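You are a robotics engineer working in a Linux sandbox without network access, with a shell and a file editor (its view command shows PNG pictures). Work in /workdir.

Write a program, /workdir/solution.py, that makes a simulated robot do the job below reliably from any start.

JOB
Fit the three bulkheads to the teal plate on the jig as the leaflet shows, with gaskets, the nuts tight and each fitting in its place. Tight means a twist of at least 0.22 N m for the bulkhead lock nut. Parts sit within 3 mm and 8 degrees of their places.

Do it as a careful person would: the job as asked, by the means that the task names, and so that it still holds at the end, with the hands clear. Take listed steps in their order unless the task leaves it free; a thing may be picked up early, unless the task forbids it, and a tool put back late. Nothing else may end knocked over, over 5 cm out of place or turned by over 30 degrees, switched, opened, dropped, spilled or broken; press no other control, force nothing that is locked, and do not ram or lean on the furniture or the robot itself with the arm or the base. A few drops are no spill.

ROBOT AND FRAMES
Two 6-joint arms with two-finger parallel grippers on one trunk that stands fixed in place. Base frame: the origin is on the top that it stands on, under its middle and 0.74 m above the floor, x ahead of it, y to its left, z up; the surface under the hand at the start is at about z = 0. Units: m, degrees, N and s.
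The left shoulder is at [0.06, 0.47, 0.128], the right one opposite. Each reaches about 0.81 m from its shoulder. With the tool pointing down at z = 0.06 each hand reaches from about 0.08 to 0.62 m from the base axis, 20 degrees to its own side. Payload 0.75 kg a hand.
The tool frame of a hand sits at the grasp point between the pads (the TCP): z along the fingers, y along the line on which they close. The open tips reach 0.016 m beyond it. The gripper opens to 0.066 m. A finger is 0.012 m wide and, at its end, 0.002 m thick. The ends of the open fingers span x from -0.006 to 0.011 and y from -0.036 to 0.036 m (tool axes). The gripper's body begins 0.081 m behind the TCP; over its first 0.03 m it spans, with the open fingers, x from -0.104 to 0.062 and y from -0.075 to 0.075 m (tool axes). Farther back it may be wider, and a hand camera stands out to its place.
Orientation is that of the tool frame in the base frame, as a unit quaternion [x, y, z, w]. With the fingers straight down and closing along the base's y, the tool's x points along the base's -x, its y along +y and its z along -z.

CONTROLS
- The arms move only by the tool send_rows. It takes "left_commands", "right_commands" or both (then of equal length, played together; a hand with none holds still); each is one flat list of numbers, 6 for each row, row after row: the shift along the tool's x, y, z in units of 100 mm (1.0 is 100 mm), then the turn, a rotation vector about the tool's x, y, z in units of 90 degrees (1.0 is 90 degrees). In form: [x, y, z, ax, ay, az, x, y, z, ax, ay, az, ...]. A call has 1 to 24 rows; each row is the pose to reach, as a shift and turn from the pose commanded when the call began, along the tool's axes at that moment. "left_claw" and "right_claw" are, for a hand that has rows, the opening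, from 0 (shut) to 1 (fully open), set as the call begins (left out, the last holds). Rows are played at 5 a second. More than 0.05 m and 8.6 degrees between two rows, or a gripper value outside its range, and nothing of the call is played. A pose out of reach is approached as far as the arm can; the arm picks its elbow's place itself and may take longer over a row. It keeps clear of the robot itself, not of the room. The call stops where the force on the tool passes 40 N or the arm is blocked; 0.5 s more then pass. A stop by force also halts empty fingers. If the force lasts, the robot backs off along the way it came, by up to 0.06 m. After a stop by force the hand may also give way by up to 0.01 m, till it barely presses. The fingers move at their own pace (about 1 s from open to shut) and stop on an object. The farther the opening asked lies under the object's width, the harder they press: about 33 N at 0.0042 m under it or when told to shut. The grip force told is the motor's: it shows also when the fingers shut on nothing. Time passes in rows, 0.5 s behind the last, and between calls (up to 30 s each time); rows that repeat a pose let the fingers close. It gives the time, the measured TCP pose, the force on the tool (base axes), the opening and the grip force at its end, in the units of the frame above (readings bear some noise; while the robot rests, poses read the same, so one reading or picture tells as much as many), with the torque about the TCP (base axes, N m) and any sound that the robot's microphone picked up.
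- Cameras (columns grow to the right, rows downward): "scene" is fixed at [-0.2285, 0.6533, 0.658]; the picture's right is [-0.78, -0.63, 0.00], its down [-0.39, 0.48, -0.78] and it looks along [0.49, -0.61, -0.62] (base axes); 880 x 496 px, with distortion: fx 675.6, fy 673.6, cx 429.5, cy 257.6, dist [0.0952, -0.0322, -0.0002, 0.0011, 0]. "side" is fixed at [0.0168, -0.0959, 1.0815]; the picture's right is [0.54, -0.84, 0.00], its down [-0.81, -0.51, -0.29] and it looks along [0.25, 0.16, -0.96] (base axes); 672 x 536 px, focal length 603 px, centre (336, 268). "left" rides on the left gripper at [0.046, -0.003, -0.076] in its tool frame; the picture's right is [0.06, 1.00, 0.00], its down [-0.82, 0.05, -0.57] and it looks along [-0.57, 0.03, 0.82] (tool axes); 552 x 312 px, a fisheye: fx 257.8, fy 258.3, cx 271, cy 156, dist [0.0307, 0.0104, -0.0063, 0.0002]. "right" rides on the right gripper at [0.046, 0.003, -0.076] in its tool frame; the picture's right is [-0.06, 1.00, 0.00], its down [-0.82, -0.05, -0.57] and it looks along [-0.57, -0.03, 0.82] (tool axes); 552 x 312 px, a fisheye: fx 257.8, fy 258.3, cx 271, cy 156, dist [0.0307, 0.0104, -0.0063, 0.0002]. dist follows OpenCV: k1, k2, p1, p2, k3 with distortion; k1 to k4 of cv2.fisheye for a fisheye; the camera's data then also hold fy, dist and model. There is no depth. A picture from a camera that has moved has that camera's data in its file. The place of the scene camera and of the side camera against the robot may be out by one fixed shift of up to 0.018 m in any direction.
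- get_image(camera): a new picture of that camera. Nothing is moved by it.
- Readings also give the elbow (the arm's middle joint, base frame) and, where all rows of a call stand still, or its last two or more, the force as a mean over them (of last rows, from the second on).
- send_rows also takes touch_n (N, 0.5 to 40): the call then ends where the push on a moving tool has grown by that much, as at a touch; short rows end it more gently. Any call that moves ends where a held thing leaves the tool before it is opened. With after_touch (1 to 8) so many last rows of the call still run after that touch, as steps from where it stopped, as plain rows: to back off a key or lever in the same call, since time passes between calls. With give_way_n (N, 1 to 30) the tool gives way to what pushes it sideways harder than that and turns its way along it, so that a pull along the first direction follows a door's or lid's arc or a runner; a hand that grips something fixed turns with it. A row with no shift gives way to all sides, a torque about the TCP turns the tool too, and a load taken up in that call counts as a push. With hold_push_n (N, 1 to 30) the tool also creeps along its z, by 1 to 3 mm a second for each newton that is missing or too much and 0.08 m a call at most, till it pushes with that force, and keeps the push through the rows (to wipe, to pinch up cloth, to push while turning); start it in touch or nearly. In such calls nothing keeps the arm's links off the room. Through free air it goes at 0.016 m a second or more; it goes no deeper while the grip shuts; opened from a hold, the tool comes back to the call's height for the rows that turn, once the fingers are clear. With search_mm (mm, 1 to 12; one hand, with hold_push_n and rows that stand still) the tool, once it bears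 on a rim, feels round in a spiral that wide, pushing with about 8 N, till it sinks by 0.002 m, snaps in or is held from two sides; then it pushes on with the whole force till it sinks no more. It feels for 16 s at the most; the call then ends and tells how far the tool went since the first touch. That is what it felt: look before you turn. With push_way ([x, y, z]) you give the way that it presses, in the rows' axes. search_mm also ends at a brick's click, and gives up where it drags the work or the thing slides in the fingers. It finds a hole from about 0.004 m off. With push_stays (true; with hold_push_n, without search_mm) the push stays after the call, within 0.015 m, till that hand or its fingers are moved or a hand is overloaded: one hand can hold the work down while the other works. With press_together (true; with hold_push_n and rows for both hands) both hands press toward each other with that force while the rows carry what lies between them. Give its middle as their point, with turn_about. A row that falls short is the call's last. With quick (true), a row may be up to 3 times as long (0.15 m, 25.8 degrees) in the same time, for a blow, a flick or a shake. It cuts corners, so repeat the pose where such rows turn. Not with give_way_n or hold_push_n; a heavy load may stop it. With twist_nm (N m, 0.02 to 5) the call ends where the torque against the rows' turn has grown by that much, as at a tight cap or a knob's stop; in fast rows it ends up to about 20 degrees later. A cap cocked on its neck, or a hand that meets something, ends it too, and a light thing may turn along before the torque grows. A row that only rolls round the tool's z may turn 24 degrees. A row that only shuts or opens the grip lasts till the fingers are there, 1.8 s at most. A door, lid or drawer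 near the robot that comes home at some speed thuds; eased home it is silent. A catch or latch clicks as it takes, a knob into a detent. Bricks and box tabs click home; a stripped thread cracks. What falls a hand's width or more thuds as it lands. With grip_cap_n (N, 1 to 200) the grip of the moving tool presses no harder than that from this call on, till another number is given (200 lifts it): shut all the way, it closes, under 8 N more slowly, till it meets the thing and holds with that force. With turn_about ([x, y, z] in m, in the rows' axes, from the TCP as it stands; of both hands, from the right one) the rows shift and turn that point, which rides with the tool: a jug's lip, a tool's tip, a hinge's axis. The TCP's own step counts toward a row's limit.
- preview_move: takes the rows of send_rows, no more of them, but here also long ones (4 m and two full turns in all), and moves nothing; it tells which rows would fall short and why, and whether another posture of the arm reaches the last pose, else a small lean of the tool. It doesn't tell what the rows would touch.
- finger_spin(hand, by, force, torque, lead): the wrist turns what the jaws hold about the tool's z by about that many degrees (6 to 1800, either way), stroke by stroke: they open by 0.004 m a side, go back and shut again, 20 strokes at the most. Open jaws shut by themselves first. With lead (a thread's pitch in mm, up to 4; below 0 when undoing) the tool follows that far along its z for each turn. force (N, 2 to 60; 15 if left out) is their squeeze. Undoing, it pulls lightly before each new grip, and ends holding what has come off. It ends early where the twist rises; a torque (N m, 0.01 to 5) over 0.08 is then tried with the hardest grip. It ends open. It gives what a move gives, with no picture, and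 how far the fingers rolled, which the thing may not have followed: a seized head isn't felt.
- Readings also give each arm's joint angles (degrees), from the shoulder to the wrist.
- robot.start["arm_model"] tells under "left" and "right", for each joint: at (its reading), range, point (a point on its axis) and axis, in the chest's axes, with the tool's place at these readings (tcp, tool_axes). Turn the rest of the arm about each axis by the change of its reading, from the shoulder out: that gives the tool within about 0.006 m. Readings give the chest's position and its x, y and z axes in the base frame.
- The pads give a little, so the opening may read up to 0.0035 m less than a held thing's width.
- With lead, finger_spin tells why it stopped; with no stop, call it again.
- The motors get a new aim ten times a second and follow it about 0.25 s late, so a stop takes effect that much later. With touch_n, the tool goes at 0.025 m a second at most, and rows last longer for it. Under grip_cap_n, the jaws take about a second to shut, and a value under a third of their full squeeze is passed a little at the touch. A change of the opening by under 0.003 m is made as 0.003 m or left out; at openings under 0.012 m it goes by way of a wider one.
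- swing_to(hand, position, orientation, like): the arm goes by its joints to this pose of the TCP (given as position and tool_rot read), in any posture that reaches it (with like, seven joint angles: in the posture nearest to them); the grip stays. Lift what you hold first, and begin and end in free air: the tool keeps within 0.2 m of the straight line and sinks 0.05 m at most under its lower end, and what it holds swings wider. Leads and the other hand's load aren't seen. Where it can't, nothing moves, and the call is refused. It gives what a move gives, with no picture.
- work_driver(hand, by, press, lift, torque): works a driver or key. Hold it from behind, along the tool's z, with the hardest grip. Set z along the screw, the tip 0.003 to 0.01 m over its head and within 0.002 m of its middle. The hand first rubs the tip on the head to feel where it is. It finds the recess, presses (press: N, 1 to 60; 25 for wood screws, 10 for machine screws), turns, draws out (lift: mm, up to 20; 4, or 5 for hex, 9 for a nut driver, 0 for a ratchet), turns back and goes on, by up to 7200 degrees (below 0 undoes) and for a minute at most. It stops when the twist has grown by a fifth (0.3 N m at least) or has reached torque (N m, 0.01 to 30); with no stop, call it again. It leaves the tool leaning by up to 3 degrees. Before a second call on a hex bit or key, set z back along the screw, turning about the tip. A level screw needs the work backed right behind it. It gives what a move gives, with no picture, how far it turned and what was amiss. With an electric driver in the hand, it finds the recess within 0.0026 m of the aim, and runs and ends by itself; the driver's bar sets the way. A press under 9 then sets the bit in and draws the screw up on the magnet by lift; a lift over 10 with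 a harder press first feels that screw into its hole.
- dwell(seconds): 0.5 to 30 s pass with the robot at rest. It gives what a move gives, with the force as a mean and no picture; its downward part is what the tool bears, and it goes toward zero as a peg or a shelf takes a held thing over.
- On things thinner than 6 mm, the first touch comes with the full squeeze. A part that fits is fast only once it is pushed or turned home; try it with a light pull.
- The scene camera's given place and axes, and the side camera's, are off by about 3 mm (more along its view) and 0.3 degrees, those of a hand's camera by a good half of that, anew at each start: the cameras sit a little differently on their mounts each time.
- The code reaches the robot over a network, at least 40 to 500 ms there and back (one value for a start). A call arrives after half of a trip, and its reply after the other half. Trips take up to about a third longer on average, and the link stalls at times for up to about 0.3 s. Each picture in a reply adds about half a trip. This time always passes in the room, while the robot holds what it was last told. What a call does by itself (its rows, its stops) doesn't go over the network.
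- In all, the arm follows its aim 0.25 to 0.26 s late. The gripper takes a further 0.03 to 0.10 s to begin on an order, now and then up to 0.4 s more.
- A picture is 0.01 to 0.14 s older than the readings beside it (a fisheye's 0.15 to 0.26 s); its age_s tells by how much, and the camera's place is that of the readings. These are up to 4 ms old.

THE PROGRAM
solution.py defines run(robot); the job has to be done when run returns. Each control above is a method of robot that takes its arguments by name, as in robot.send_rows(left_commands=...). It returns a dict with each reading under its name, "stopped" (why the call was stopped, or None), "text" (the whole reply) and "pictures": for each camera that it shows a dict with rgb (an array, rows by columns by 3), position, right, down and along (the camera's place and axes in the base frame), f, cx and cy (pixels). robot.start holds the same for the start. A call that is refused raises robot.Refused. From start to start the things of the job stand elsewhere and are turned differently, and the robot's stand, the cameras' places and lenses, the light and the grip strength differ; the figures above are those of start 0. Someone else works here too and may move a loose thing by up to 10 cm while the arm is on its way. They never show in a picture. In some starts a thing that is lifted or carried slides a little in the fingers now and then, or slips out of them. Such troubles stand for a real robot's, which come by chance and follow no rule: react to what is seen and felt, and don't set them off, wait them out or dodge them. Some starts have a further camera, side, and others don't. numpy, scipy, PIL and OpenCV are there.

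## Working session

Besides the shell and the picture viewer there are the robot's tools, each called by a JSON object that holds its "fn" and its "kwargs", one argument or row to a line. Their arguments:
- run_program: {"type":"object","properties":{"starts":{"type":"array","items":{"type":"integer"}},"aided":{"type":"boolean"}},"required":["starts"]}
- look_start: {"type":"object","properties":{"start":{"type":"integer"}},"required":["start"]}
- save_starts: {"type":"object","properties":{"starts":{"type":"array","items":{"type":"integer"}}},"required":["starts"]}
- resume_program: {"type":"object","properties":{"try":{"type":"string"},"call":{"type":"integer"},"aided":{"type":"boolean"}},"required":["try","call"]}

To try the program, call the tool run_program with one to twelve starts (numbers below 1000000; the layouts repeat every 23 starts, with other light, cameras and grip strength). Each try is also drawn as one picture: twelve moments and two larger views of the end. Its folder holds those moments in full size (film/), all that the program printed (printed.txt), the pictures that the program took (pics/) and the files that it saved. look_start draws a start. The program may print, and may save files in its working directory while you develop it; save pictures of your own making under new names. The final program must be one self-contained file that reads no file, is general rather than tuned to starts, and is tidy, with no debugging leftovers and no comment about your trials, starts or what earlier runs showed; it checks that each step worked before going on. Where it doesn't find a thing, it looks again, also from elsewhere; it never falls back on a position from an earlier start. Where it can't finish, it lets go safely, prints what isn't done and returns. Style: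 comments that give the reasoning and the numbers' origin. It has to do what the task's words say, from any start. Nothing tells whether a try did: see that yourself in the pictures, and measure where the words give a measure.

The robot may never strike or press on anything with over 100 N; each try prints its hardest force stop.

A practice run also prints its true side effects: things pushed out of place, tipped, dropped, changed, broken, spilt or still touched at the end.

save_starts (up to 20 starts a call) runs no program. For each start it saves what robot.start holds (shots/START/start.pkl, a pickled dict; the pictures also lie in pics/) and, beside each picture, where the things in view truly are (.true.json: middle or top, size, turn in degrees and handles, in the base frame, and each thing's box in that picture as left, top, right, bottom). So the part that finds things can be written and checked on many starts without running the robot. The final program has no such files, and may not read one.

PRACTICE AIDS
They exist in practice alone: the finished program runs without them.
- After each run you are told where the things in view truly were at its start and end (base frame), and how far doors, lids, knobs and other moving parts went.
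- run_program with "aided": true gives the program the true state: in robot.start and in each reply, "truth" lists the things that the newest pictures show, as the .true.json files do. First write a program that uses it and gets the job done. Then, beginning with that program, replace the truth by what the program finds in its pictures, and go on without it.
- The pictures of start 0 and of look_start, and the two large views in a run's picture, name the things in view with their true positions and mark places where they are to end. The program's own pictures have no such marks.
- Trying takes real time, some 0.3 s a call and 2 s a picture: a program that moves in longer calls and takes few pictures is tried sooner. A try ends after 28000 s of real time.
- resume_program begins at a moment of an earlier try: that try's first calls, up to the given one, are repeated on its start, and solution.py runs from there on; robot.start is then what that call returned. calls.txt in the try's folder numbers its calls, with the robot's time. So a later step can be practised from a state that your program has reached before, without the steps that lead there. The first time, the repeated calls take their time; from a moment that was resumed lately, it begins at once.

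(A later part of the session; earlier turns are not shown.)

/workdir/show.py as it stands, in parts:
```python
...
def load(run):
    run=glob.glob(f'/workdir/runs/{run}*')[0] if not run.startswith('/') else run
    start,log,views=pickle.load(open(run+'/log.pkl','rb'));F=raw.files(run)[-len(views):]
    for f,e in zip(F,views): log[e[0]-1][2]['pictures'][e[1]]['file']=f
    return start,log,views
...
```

```bash
cd /workdir && cat src/x_dev.py src/x13.py mk.py an.py n.py show.py t17.py ck.py ed.py raw.py; ls runs | tail -30; ls runs/*028* | head -40
```

```text
# ================================================================ development hooks
import pickle, traceback, gzip
np.set_printoptions(precision=1, suppress=True, linewidth=200)
DEV = dict(log=[], views=[], job=None, quiet=True)
def heading_of(T): return f"h{np.arctan2(T[0,1]*-1,T[1,1])/DEG:.0f}/l{np.arccos(np.clip(-T[2,2],-1,1))/DEG:.0f}"
def fmt(a):
    if isinstance(a,(float,np.floating)): return f"{a:.2f}"
    if isinstance(a,(np.ndarray,list)):
        a=np.asarray(a,float); return '['+' '.join(f"{x:.3f}" if len(a)==3 and abs(a).max()<.7 and abs(a).max()>.05 and abs(a[2])<.2 else f"{x:.1f}" for x in a)+']'
    return str(a)
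def note(*a):
    line=f"#{len(DEV['log'])+DEV.get('base',0)} p{len(DEV['views'])-1} "+' '.join(fmt(x) for x in a)
    open('notes.txt','a').write(line+'\n')
    if not DEV['quiet']: print(line)
class Recorder:
    def __init__(s, robot): s.robot=robot; s.start=robot.start; s.Refused=robot.Refused
    def __getattr__(s, name):
        def call(**k):
            try: r=getattr(s.robot,name)(**k)
            except s.robot.Refused as e:
                DEV['log'].append((name,k,str(e))); raise
            DEV['log'].append((name,k,{**r,'pictures':{h:{a:b for a,b in p.items() if a!='rgb'} for h,p in r.get('pictures',{}).items()}}))
            if r.get('stopped'): note('STOP',name,r['stopped'])
            return r
        return call
import types
def flush():
    v=DEV.pop('last',None)
    if v: DEV['views'][-1].snap=(v.T.copy(),[(p.kind,p.T.copy(),p.score) for p in DEV['job'].scene.everything()])
_photo=Scene.photo
def photo(self, arm):
    flush();v=_photo(self,arm); DEV['last']=v; DEV['views'].append(types.SimpleNamespace(call=len(DEV['log']),arm=arm,q=v.q,gap=v.gap)); return v
Scene.photo=photo
_play=Arm.play
def play(self,*a,**k): flush(); return _play(self,*a,**k)
Arm.play=play
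def dump(robot):
    flush()
    pickle.dump((robot.start,DEV['log'],[(v.call,v.arm.name,v.q,v.gap,getattr(v,'snap',None),v.arm.mount) for v in DEV['views']]),open('log.pkl','wb'))
ARM_STATE=('errors','extra_lag','q','gap','aim','aim_known','mount','given_mount','hold','grip_gap')
def checkpoint(job,label):
    P=lambda p:p and {k:v for k,v in vars(p).items() if k in('kind','T','score','distance','seat','perched','tight')}
    S=job.scene
    st=dict(arms=[{**{k:getattr(a,k) for k in ARM_STATE},'held':P(a.held),'parked':a in job.parked} for a in job.arms],jig=P(S.jig),loose=[P(p) for p in S.loose],built=[P(p) for p in S.built],
            leaflet=S.leaflet,votes=S.votes.astype(np.uint8),doubt=S.doubt,ridge=job.planner.ridge,label=label,pictures={h:p for h,p in job.robot.start['pictures'].items() if h in('left','right')})
    pickle.dump(st,open(f'ck{len(DEV["log"])+DEV.get("base",0)}.pkl','wb'))
_fit_part=Job.fit_part
def fit_part(self,*a):
    checkpoint(self,a);note('==',*a);return _fit_part(self,*a)
Job.fit_part=fit_part
CHECKPOINT=None
def dev_run(robot, body):
    robot=Recorder(robot)
    if CHECKPOINT:
        import base64
        st=pickle.loads(gzip.decompress(base64.b64decode(CHECKPOINT[1])));DEV['base']=CHECKPOINT[0]
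        robot.start={**st['readings'],**robot.start,'pictures':st['pictures']}
    DEV['job']=job=Job(robot);DEV['label']=None
    if CHECKPOINT:
        def P(d):
            if d: p=Part(d['kind'],d['T']);vars(p).update(d);return p
        for a,d in zip(job.arms,st['arms']):
            for k in ARM_STATE: setattr(a,k,d.get(k,0))
            a.held=P(d['held'])
            if d['parked']: job.parked.add(a)
        S=job.scene;S.jig=P(st['jig']);S.loose=[P(d) for d in st['loose']];S.built=[P(d) for d in st['built']]
        S.jig.solids=S.jig.solids+[Solid('black',18,18.1,hexagon(46,x)) for x in STATIONS[:min(3,len(S.built))]]
        S.leaflet,S.votes,S.doubt,job.planner.ridge,DEV['label']=st['leaflet'],st['votes'].astype(float),st['doubt'],st['ridge'],st['label']
    try: body(job)
    except Exception: print(traceback.format_exc()[-500:]);open('notes.txt','a').write(traceback.format_exc())
    checkpoint(job,None);dump(robot)
def tr(view,name='gasket',full=False):
    r=DEV['log'][view.call-1][2];c=view.arm.tool()[:3,3]
    t=[t for t in r.get('truth',[]) if NAMES.get(t['name'])==name]
    t=min(t,key=lambda t:norm(np.array(t['centre'])-c)) if t else None
    return t and (str(t) if full else f"{name} {t['centre']} tilt {t.get('tilt')} yaw {t.get('turn',t.get('yaw'))}")
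NAMES={'bulkhead plate':'plate','small bulkhead':'bulkhead','bulkhead gasket':'gasket','drain valve':'valve','overflow pipe':'pipe','return barb':'barb','bulkhead lock nut':'nut'}
def body(job):
    try:
        if not job.scene.jig: job.look_for(COUNT)
        for kind,k in STEPS[len(job.scene.built):]:
            job.fit_part(kind,k);note('TRUE',tr(DEV['views'][-1],kind))
        print('ALL DONE')
    except Trouble as t: print('FAILED',t);note('FAILED',str(t))
    job.clear_off()
def run(robot): dev_run(robot,body)
# mk.py xN [RUN CALL] : builds solution.py, with the state saved at that call of that run
import sys,glob,pickle,gzip,base64
code=''.join(open(f).read() for f in sorted(glob.glob('src/[a-h]_*.py')))+open('src/x_dev.py').read()+open(f'src/{sys.argv[1]}.py').read()
if sys.argv[2:]:
    run=glob.glob(f'runs/{sys.argv[2]}*')[0];st=pickle.load(open(f'{run}/ck{sys.argv[3]}.pkl','rb'))
    st['readings']={k:v for k,v in pickle.load(open(run+'/log.pkl','rb'))[0].items() if k.startswith(('left_','right_'))}
    code+=f"\nCHECKPOINT=({sys.argv[3]},{base64.b64encode(gzip.compress(pickle.dumps(st)))!r})\n";print(run,st['label'])
open('solution.py','w').write(code);compile(code,'s','exec')
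# an.py RUN : anomalies only
import sys,glob,re
for d in sorted(glob.glob(f'/workdir/runs/{sys.argv[1]}*'),key=lambda d:int(d.split('start')[1])):
    if sys.argv[2:] and d.split('start')[1] not in sys.argv[2:]: continue
    out=[];step='';L=[l.rstrip() for l in open(d+'/notes.txt')];prev='';n=0
    for l in L:
        w=l.split(' ');k=w[2] if len(w)>2 and l[0]=='#' else 'TB'
        if k=='==': step=w[3][:3]+w[4];n=0
        s=None
        if k in('LOST','TROUBLE','FAILED','SLID','TB'): s=' '.join(w[2:])[:70]
        elif k=='STOP' and 'torque grew' not in l: s='STOP '+re.sub(r'.*hand\): ','',l)[:22]+' after '+prev.split(' ')[2]
        elif k=='placed':
            n+=1
            if n>1: s='2nd '+' '.join(w[4:])+' / '+first
            first=' '.join(w[4:])
        elif k=='inserted' and float(w[3])>(10.5 if step[:3] in('nut','bar','pip','val') else 2.5): s='miss '+w[3]
        elif k=='seen' and w[3]!='[]': s='seen '+' '.join(w[3:])
        if s: out.append(f'{w[0]} {w[1]} {step} {s}')
        prev=l
    print(d.split('/')[-1]);m=int(__import__('os').environ.get('M',14));print('\n'.join('  '+o for o in out[:m])+(f'\n  ..{len(out)-m} more' if len(out)>m else ''))
# n.py RUN [pattern] : notes, with runs of strokes, tighten and press folded
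import sys,glob,re
for d in sorted(glob.glob(f'/workdir/runs/{sys.argv[1]}*')):
    out=[];last=None
    for l in open(d+'/notes.txt'):
        l=l.rstrip();w=l.split(' ')
        k=w[2] if len(w)>2 and l[0]=='#' else None
        if k=='STOP' and 'torque grew' in l: out[-1]+=' (T)';continue
        if k in('stroke','tighten','press'):
            v={'stroke':lambda:f'{float(w[3]):.0f}:{w[4]}','tighten':lambda:w[3],'press':lambda:f'{w[3]}:{w[6]}'}[k]()
            if last==k: out[-1]+=' '+v
            else: out.append(f'{w[0]} {w[1]} {k} {v}')
        elif k=='calibrated' and '-v' not in sys.argv: continue
        else: out.append(l)
        last=k
    print(d);print('\n'.join(o[:170] for o in out if len(sys.argv)<3 or sys.argv[2]=='-v' or re.search(sys.argv[2],o)))
# show.py RUN idx,idx,... [scale] [cols] [crop x0,y0,x1,y1] 
from dev import *
import raw
exec(source())
def load(run):
    run=glob.glob(f'/workdir/runs/{run}*')[0] if not run.startswith('/') else run
    start,log,views=pickle.load(open(run+'/log.pkl','rb'));F=raw.files(run)[-len(views):]
    for f,e in zip(F,views): log[e[0]-1][2]['pictures'][e[1]]['file']=f
    return start,log,views
def view_of(start,log,entry):
    call,name,q,gap,snap=entry[:5]
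    a=Arm(types.SimpleNamespace(start=start),name);a.gap=gap;pic=dict(log[call-1][2]['pictures'][name])
    if 'rgb' not in pic: pic['rgb']=cv2.imread(pic['file'])[...,::-1].copy()
    a.mount=inverse(a.chain(a.q)[0])@camera_pose(start['pictures'][name])
    if name not in MOUNTS.setdefault(id(start),{}):
        a.given_mount=a.mount;a.gap=OPEN;Scene.find_mount(View(start['pictures'][name],a,a.q,a.mount));MOUNTS[id(start)][name]=a.mount;a.gap=gap
    a.mount=entry[5] if len(entry)>5 else MOUNTS[id(start)][name]
    v=View(pic,a,q,a.mount);parts=[];v.truth=log[call-1][2].get('truth')
    if snap:
        v.T=snap[0]
        for k,T,sc in snap[1]: p=Part(k,T);p.score=sc;parts.append(p)
    return v,parts
MOUNTS={}
if __name__=='__main__':
    start,log,views=load(sys.argv[1]);ims=[];sc=float(sys.argv[3]) if len(sys.argv)>3 else 1
    idx=[int(i) for i in sys.argv[2].split(',')]
    for i in idx:
        v,parts=view_of(start,log,views[i])
        if 'g' in sys.argv[6:]: v.light=v.light**.55
        im=draw(v,parts if 'r' not in sys.argv[6:] else [],scale=sc,text=False)
        if len(sys.argv)>5 and sys.argv[5]!='-': x0,y0,x1,y1=[int(int(z)*sc) for z in sys.argv[5].split(',')];im=im[y0:y1,x0:x1].copy()
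        ims.append(im)
    mont(ims,'v/a.png',int(sys.argv[4]) if len(sys.argv)>4 else 3,1,[str(i) for i in idx])
import pickle,sys,glob,numpy as np
np.set_printoptions(precision=1,suppress=True,linewidth=200)
run=glob.glob(f'runs/{sys.argv[1]}*')[0];a,b=int(sys.argv[2]),int(sys.argv[3]);h=sys.argv[4];base=int(sys.argv[5]) if len(sys.argv)>5 else 0
start,log,views=pickle.load(open(run+'/log.pkl','rb'))
for i in range(a,b):
    name,k,r=log[i-base-1]
    if name=='get_image':
        print(i,'img',[(t['name'][-8:],t['centre'],t.get('yaw'),t.get('tilt')) for t in r.get('truth',[]) if abs(t['centre'][0]-.2)<.05 and len(sys.argv)>6 and abs(t['centre'][1]-float(sys.argv[6]))<.03]);continue
    if isinstance(r,str): print(i,r);continue
    c=np.array(k.get(h+'_commands',[0]*6)).reshape(-1,6)
    print(i,len(c),'cmd',(c[-1]*[100,100,100,90,90,90]),k.get(h+'_claw','') and round(k[h+'_claw'],2),'pos',np.array(r[h+'_position'])*1e3,'F',np.array(r[h+'_contact_force']).round().astype(int),'tq',r[h+'_torque'][2],'gap',round(r[h+'_finger_gap']*1e3,1),'T' if r['stopped'] else '')
from dev import *
exec(source())
def note(*a): pass
def restore(run,call,start=None):
    run=glob.glob(f'runs/{run}*')[0];st=pickle.load(open(f'{run}/ck{call}.pkl','rb'))
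    s=pickle.load(open('shots/1/start.pkl','rb'));job=Job(types.SimpleNamespace(start=s))
    def P(d):
        if d: p=Part(d['kind'],d['T']);vars(p).update(d);return p
    for a,d in zip(job.arms,st['arms']):
        for k,v in d.items():
            if k not in('held','parked'): setattr(a,k,v)
        a.held=P(d['held'])
    S=job.scene;S.jig=P(st['jig']);S.loose=[P(d) for d in st['loose']];S.built=[P(d) for d in st['built']]
    S.leaflet,S.votes,S.doubt,job.planner.ridge=st['leaflet'],st['votes'].astype(float),st['doubt'],st['ridge']
    return job
def sub(f,*pairs):
    p='/workdir/src/'+f if not f.startswith('/') else f;s=open(p).read()
    for a,b in zip(pairs[::2],pairs[1::2]):
        assert s.count(a)==1,(s.count(a),a[:80]);s=s.replace(a,b)
    open(p,'w').write(s)
def between(f,a,b,new):
    p='/workdir/src/'+f;s=open(p).read();i=s.index(a);j=s.index(b,i+1) if b else len(s);open(p,'w').write(s[:i]+new+s[j:])
# raw.py RUN idx,idx [scale] [cols] : the program's pictures by their number in the notes
import sys,glob,os,cv2,numpy as np
from mont import mont
def files(run): return sorted([f for f in glob.glob(run+'/pics/*.png') if not os.path.basename(f).startswith('000')],key=lambda f:int(os.path.basename(f).split('_')[0]))
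if __name__=='__main__':
    F=files(glob.glob(f'runs/{sys.argv[1]}*')[0]);idx=[int(i) for i in sys.argv[2].split(',')]
    mont([(255*(cv2.imread(F[i])/255)**.7).astype(np.uint8) for i in idx],'v/a.png',int(sys.argv[4]) if sys.argv[4:] else 3,float(sys.argv[3]) if sys.argv[3:] else 1,[str(i) for i in idx])
013_start1
014_start1
015_start1
016_start1
017_start1
018_start1
019_start1
020_start1
021_start1
022_start1
023_start1
024_start1
025_start1
026_start9
027_start12
027_start15
027_start2
027_start9
028_start0
028_start10
028_start11
028_start13
028_start2
028_start3
028_start4
028_start5
028_start6
028_start7
028_start8
028_start9
runs/028_start0:
calls.txt
ck110.pkl
ck138.pkl
ck201.pkl
ck245.pkl
ck278.pkl
ck322.pkl
ck355.pkl
ck43.pkl
ck430.pkl
ck495.pkl
ck578.pkl
ck615.pkl
ck667.pkl
ck731.pkl
film
film.png
log.pkl
notes.txt
pics
printed.txt
solution.py

runs/028_start10:
calls.txt
ck1040.pkl
ck122.pkl
ck163.pkl
ck367.pkl
ck413.pkl
ck44.pkl
ck447.pkl
ck528.pkl
ck592.pkl
ck644.pkl
ck72.pkl
ck858.pkl
ck893.pkl
ck97.pkl
```

```bash
cd /workdir && M=12 python an.py 028 0 3 6 7 11 8; python n.py 028_start8 | tail -20; cat runs/028_start8/calls.txt | tail -20 | cut -c1-200
```

```text
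028_start0
  #67 p22 bul0 miss 4.41
  #69 p23 bul0 SLID 0.60 0.86 [-0.5 0.0 0.8 0.2 -0.1 -0.1]
  #77 p24 bul0 miss 3.66
  #92 p26 bul0 miss 3.43
  #124 p33 bul1 SLID 0.31 0.95 [-0.4 -0.0 -0.5 0.2 -2.8 -7.2]
  #162 p40 bul2 miss 4.92
  #164 p41 bul2 SLID 0.62 0.95 [-0.7 0.1 0.1 0.2 -1.8 -0.3]
  #171 p42 bul2 miss 4.46
  #173 p43 bul2 SLID 0.60 0.97 [-0.9 0.1 -0.8 0.2 -4.0 0.1]
  #185 p44 bul2 miss 6.13
  #187 p45 bul2 SLID 0.36 0.96 [-1.3 -0.2 0.1 0.0 -3.5 0.4]
  #239 p52 gas0 STOP the force on the tool  after press
  ..3 more
028_start3
  #65 p22 bul0 miss 5.82
  #67 p23 bul0 SLID 0.47 0.93 [-1.1 0.0 0.2 0.1 -2.8 0.5]
  #77 p25 bul0 miss 4.14
  #79 p26 bul0 SLID 0.48 0.91 [-1.2 -0.1 -1.2 -0.2 -5.9 1.2]
  #98 p29 bul0 miss 5.21
  #100 p30 bul0 SLID 0.16 0.68 [3.7 -0.6 0.5 0.9 6.2 0.1]
  #112 p31 bul0 miss 5.56
  #116 p32 bul0 SLID 0.24 0.83 [-4.9 0.6 0.0 -0.6 -10.1 -0.2]
  #152 p39 bul0 miss 4.88
  #154 p40 bul0 SLID 0.53 0.92 [-1.1 0.0 -0.3 0.1 -3.7 0.1]
  #162 p41 bul0 miss 5.89
  #164 p42 bul0 SLID 0.51 0.90 [-0.8 -0.4 -4.1 0.3 -9.2 -0.8]
  ..45 more
028_start6
  #61 p21 bul0 SLID 0.35 0.89 [-1.3 0.3 3.1 -0.1 -7.7 0.5]
  #73 p23 bul0 miss 6.49
  #76 p24 bul0 SLID 0.20 0.83 [0.3 -0.1 0.3 -0.5 3.9 4.0]
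  #82 p25 bul0 miss 4.25
  #84 p26 bul0 SLID 0.07 0.89 [-1.2 -0.3 -0.7 0.6 0.0 -1.9]
  #125 p33 bul1 SLID 0.10 0.67 [-3.5 -0.4 -2.1 0.3 -27.5 1.0]
  #197 p39 bul1 2nd 0.00 [-0.1 1.3 -3.3 -0.4 -0.0 0.0] / 0.39 [-0.6 0.7 -3.5 -0.2 -0.5 -0.0]
  #197 p39 bul1 LOST bulkhead [0.209 -0.101 0.034]
  #217 p45 bul1 SLID 0.54 0.91 [-0.6 0.1 2.5 0.1 -3.1 0.6]
  #237 p47 bul1 miss 6.77
  #239 p48 bul1 SLID 0.00 0.91 [-7.6 -0.1 -3.9 0.0 -14.8 -0.1]
  #262 p51 bul1 2nd 0.76 [0.3 -0.2 -1.2 0.2 0.4 -0.0] / 0.00 [-0.1 1.3 -3.3 -0.4 -0.0 0.0]
  ..18 more
028_start7
  #43 p17  seen ['pipe'] 12
  #104 p39 bul0 SLID 0.11 0.67 [0.7 0.0 2.1 0.2 -4.0 0.0]
  #125 p42 bul0 2nd 0.85 [-0.2 -0.1 -0.5 0.0 -0.1 -0.0] / 0.96 [0.0 2.2 6.2 -5.0 -0.6 -0.2]
  #143 p46 bul1 SLID 0.25 0.60 [1.1 2.3 1.1 -0.2 -12.1 0.5]
  #199 p50 bul1 miss 10.08
  #201 p51 bul1 SLID 0.16 0.54 [-4.7 -2.5 -5.5 0.7 -16.1 -0.8]
  #255 p55 bul1 miss 6.44
  #259 p56 bul1 SLID 0.15 0.61 [-3.6 -0.5 0.5 1.2 -27.2 5.7]
  #276 p57 bul1 STOP the force on the tool  after press
  #276 p57 bul1 miss 11.20
  #278 p58 bul1 SLID 0.06 0.95 [-3.8 0.5 2.8 0.2 13.0 -3.8]
  #325 p61 bul1 miss 6.46
  ..16 more
028_start8
  #54 p19 bul0 TROUBLE the left arm was stopped
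  #61 p21 bul0 TROUBLE the left arm was stopped
  #68 p23 bul0 TROUBLE the left arm was stopped
  #75 p25 bul0 TROUBLE the left arm was stopped
  #75 p25 bul0 FAILED the left arm was stopped
028_start11
  #83 p27 bul1 SLID 0.22 0.85 [-0.4 0.1 0.7 -0.4 -2.8 12.4]
  #123 p35 bul2 miss 5.45
  #135 p37 bul2 miss 2.70
  #137 p38 bul2 SLID 0.25 0.92 [-1.9 0.4 -2.6 -0.8 -11.4 -0.6]
  #246 p55 gas1 2nd 0.26 [-0.2 -0.5 0.1 0.2 -0.4 0.0] / 0.29 [0.0 -0.0 -0.3 -0.4 -0.3 0.0]
  #246 p55 gas1 LOST gasket [0.213 0.049 0.028]
  #267 p59 gas1 2nd 0.46 [-0.0 0.1 0.5 -0.5 -0.1 0.0] / 0.26 [-0.2 -0.5 0.1 0.2 -0.4 0.0]
  #311 p64 gas2 STOP the force on the tool  after press
  #319 p66 gas2 2nd 0.36 [0.5 -0.0 0.5 0.5 0.5 -0.0] / 0.27 [0.4 -0.3 1.0 0.0 -0.5 0.0]
  #337 p71 pla1 SLID 0.06 0.88 [0.0 0.0 6.1 -0.0 0.1 0.4]
  #395 p81 nut0 SLID 0.67 0.96 [-0.3 0.1 0.3 -0.0 1.9 -0.0]
  #565 p95 nut2 miss 10.95
  ..12 more
/workdir/runs/028_start8
#44 p17 seen [] 15
#44 p17 == bulkhead 0
#44 p17 take bulkhead left True 2.00 [0.087 0.331 0.000] h-63/l0 [0.207 0.087 0.018] h-74/l0
#49 p18 closely ('bulkhead', np.float64(0.94)) [-1.3 0.2 0.1]
#51 p19 closely ('bulkhead', np.float64(0.89)) [-0.324 0.221 0.039]
#54 p19 TROUBLE the left arm was stopped
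#54 p19 take bulkhead left True 2.00 [0.086 0.331 0.000] h-63/l0 [0.207 0.087 0.018] h-74/l0
#58 p20 closely ('bulkhead', np.float64(0.96)) [0.147 0.185 0.027]
#60 p21 closely ('bulkhead', np.float64(0.86)) [-0.331 0.051 0.030]
#61 p21 TROUBLE the left arm was stopped
#61 p21 take bulkhead left True 2.00 [0.086 0.331 0.000] h-63/l1 [0.207 0.087 0.018] h-74/l0
#65 p22 closely ('bulkhead', np.float64(0.96)) [-0.025 -0.087 0.022]
#67 p23 closely ('bulkhead', np.float64(0.89)) [0.142 0.211 0.029]
#68 p23 TROUBLE the left arm was stopped
#68 p23 take bulkhead left True 2.00 [0.086 0.332 0.000] h-62/l1 [0.207 0.087 0.018] h-74/l0
#72 p24 closely ('bulkhead', np.float64(0.94)) [-0.264 -0.234 0.011]
#74 p25 closely ('bulkhead', np.float64(0.86)) [-0.059 0.403 0.016]
#75 p25 TROUBLE the left arm was stopped
#75 p25 FAILED the left arm was stopped
60 129.0 s get_image
61 130.7 s send_rows
62 132.8 s send_rows
63 133.8 s swing_to
64 135.4 s send_rows
65 135.6 s get_image
66 138.1 s send_rows
67 138.4 s get_image
68 140.0 s send_rows
69 142.1 s send_rows
70 143.1 s swing_to
71 144.9 s send_rows
72 145.2 s get_image
73 147.6 s send_rows
74 147.9 s get_image
75 149.6 s send_rows
76 151.1 s send_rows
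77 152.1 s swing_to
78 155.7 s send_rows
79 159.3 s send_rows
```

```bash
cd /workdir && python t17.py 028_start8 47 56 left; python - <<'E'
import pickle
s,log,v=pickle.load(open('runs/028_start8/log.pkl','rb'))
for i in (52,53): print(log[i][0],log[i][2]['text'][:900]);print()
E
```

```text
47 13 cmd [ 156.7 -151.5   -0.6    1.4   -1.    42.2] 1.0 pos [144.5 348.9 250.7] F [ 5 -4  5] tq 0.01 gap 65.9 
48 12 cmd [ 27.8 -57.4 154.7   0.9   0.4  16.1] 1.0 pos [ 87.8 321.7  95.1] F [-2 -1  0] tq -0.03 gap 65.9 
49 img []
50 6 cmd [ 1.4 -1.  33.4  0.1 -0.3 -0.3]  pos [ 86.7 321.1  61.5] F [ 1 -5 -1] tq -0.05 gap 65.9 
51 img []
52 3 cmd [ 0.2 -0.2 -0.6 -0.3  0.6  0.5]  pos [ 86.  323.9  61.5] F [ 0 -1 -3] tq 0.01 gap 65.9 
53 3 cmd [-0.   0.1 -0.1  0.1 -0.1 -0.2]  pos [ 85.8 323.6  61.7] F [ 1  2 -3] tq -0.03 gap 65.9 
54 6 cmd [ 0.5 -0.2 31.4  0.3 -0.7  0. ] 0.75 pos [ 83.8 322.1  41.9] F [-2 -1  8] tq 0.08 gap 49.9 
55 4 cmd [ -3.2  -0.8 -42.1   0.2  -0.6  -0.1] 1.0 pos [ 85.3 323.4  79.1] F [-2  2 -2] tq 0.05 gap 65.9 
send_rows t: 120.2
left_position: [0.0858, 0.3236, 0.0617]
left_tool_rot: [0.489, 0.872, -0.004, 0.005]
left_contact_force: [1.0, 1.7, -2.9]
left_torque: [-0.09, -0.02, -0.03]
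left_finger_gap: 0.0659
left_finger_force: 0.1
left_joint angles: [80.2, -33.0, 0.0, 153.1, -0.2, 59.2, 21.7]
left_elbow: [0.0411, 0.582, 0.4121]
right_position: [0.2935, -0.5095, 0.2452]
right_tool_rot: [-0.02, 1.0, -0.016, -0.019]
right_contact_force: [-0.2, -0.7, 0.0]
right_torque: [0.05, -0.02, 0.03]
right_finger_gap: 0.0659
right_finger_force: 0.0
right_joint angles: [-7.7, -21.9, 0.0, 108.8, -2.2, 94.9, -10.2]
right_elbow: [0.0042, -0.4621, 0.4291]
left joints allow a turn about the tool's z of: [50.0, -20.0]
chest position: [-0.0, -0.0, 0.1279]
chest axes: [[1.0, 0.0, 0.0], [0.0, 1.0, 0.0], [0.0, 0.0, 1.0]]

send_rows t: 121.6
left_position: [0.0838, 0.3221, 0.0419]
left_tool_rot: [0.488, 0.872, -0.008, 0.01]
left_contact_force: [-1.5, -0.8, 7.7]
left_torque: [0.31, 0.06, 0.08]
left_finger_gap: 0.0499
left_finger_force: 0.1
left_joint angles: [81.5, -29.8, 0.0, 155.8, -0.5, 52.7, 23.2]
left_elbow: [0.046, 0.5659, 0.4179]
left hand out of reach, approached as far as the arm can: row 3 (row 3: the arm would meet the robot's body; short by 0.005 m and 0.0 degrees)
right_position: [0.2935, -0.5095, 0.2452]
right_tool_rot: [-0.02, 1.0, -0.016, -0.019]
right_contact_force: [-0.3, -0.5, 1.4]
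right_torque: [0.05, -0.01, 0.05]
right_finger_gap: 0.0659
right_finger_force: 0.0
right_joint angles: [-7.7, -21.9, 0.0, 108.8, -2.2, 94.9, -10.2]
right_elbow: [0.0042, -0.4621, 0.4291]
left joints allow a turn about the tool's z of: [40.0, 0.0]
chest position: [-0.0, -0.0, 0.1279]
chest axes: [[1.0, 0.0, 0.0], [0.0, 1.
```

```bash
cd /workdir && python n.py 028_start0 -v | head -60
```

```text
/workdir/runs/028_start0
#43 p17 seen [] 14
#43 p17 == bulkhead 0
#43 p17 take bulkhead left True 2.00 [0.185 0.311 -0.000] h-44/l0 [0.208 0.137 0.018] h-74/l0
#47 p18 closely ('bulkhead', np.float64(0.92)) [0.3 0.9 0.1]
#49 p19 closely ('bulkhead', np.float64(0.8)) [0.107 -0.135 0.047]
#52 p19 gripped bulkhead 27.30 32.90 [-0.8 0.0 -0.1]
#54 p20 hold 0.55 0.89 [-0.7 -0.1 0.4 0.1 -0.4 0.6]
#57 p21 calibrated [-0.2 0.1 -1.8]
#57 p21 line up 0.56 0.81 [1.0 -0.3 -19.7 -0.2 0.0 0.3]
#63 p22 calibrated [-0.1 -0.0 -0.7]
#63 p22 line up 0.55 0.81 [0.1 0.1 0.7 -0.1 -0.4 0.1]
#64 p22 press 0:6.2 0:4.9 5:4.4
#67 p22 inserted 4.41
#69 p23 calibrated [0.1 0.2 -0.3]
#69 p23 SLID 0.60 0.86 [-0.5 0.0 0.8 0.2 -0.1 -0.1]
#69 p23 line up 0.58 0.86 [-0.4 -0.4 -20.1 -0.1 -0.1 0.1]
#72 p24 calibrated [0.0 -0.2 -0.4]
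#72 p24 line up 0.56 0.86 [-0.0 0.4 -0.4 -0.1 -0.2 -0.0]
#73 p24 press 0:5.7 0:4.6 5:3.8 10:3.7
#77 p24 inserted 3.66
#79 p25 calibrated [0.039 -0.159 -0.012]
#79 p25 line up 0.58 0.85 [0.2 -0.9 -21.8 0.0 0.1 0.1]
#86 p26 calibrated [-0.1 -0.1 -0.3]
#86 p26 line up 0.55 0.85 [-0.2 -0.0 0.2 -0.2 -0.3 -0.1]
#87 p26 press 0:5.1 0:3.9 5:3.8 10:3.6 15:3.4
#92 p26 inserted 3.43
#94 p27 calibrated [0.077 0.295 0.014]
#94 p27 line up 0.59 0.81 [-0.6 0.1 -21.4 0.1 -0.1 -0.2]
#99 p28 calibrated [-0.0 0.0 -0.3]
#99 p28 line up 0.57 0.81 [0.3 0.4 0.1 -0.0 -0.0 -0.0]
#100 p28 press 0:5.2 0:3.8 5:3.4 10:3.4 15:3.2 20:2.5
#106 p28 inserted 2.47
#110 p29 at seat [9.0 8.0 8.2 4.8 4.3 0.0]
#110 p29 placed bulkhead 0.90 [-0.0 0.2 -0.7 -0.1 -0.1 -0.0]
#110 p29 TRUE bulkhead [0.208, 0.136, 0.034] tilt 0 yaw -150.0
#110 p29 == bulkhead 1
#110 p29 take bulkhead left True 2.00 [0.098 0.311 0.000] h-85/l0 [0.210 0.052 0.018] h-59/l0
#112 p30 closely ('bulkhead', np.float64(0.93)) [-1.2 0.1 0.0]
#114 p31 closely ('bulkhead', np.float64(0.81)) [0.148 0.211 0.003]
#119 p31 gripped bulkhead 27.80 33.40 [0.3 0.1 -0.6]
#121 p32 hold 0.62 0.93 [-0.4 0.1 1.0 0.0 -1.2 -0.3]
#124 p33 calibrated [0.0 0.2 -0.7]
#124 p33 SLID 0.31 0.95 [-0.4 -0.0 -0.5 0.2 -2.8 -7.2]
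#124 p33 line up 0.61 0.95 [-1.5 0.7 -20.8 2.4 1.6 -7.2]
#129 p34 calibrated [-0.4 -0.2 -0.5]
#129 p34 line up 0.61 0.95 [0.2 0.3 -0.0 -0.1 -0.0 0.2]
#130 p34 press 0:5.2 0:2.7 0:1.8 5:1.3
#134 p34 inserted 1.29
#138 p35 at seat [9.2 7.3 7.4 5.2 4.7 0.0]
#138 p35 placed bulkhead 0.92 [0.0 -0.2 0.2 -1.2 -0.5 0.2]
#138 p35 TRUE bulkhead [0.208, 0.136, 0.034] tilt 0 yaw -150.0
#138 p35 == bulkhead 2
#138 p35 take bulkhead left True 1.90 [0.010 0.125 0.000] h-140/l0 [0.211 -0.033 0.018] h-74/l0
#140 p36 closely ('bulkhead', np.float64(0.97)) [1.1 -0.5 0.0]
#142 p37 closely ('bulkhead', np.float64(0.84)) [0.556 0.403 0.033]
#146 p37 gripped bulkhead 27.10 33.20 [-0.1 1.1 -0.4]
#148 p38 hold 0.18 0.74 [0.6 -0.2 0.9 0.1 -0.3 0.8]
#152 p39 calibrated [-0.6 0.3 -0.2]
#152 p39 line up 0.56 0.70 [-1.8 -0.8 -21.4 -0.1 -0.0 -0.0]
```

```bash
cd /workdir && python show.py 028_start0 21,22,23,24 2.2 2 130,30,430,250 g && cp v/a.png v/b.png && python show.py 028_start0 21,22,23,24 2.2 2 130,30,430,250 r g
```

```text
(no output)
```

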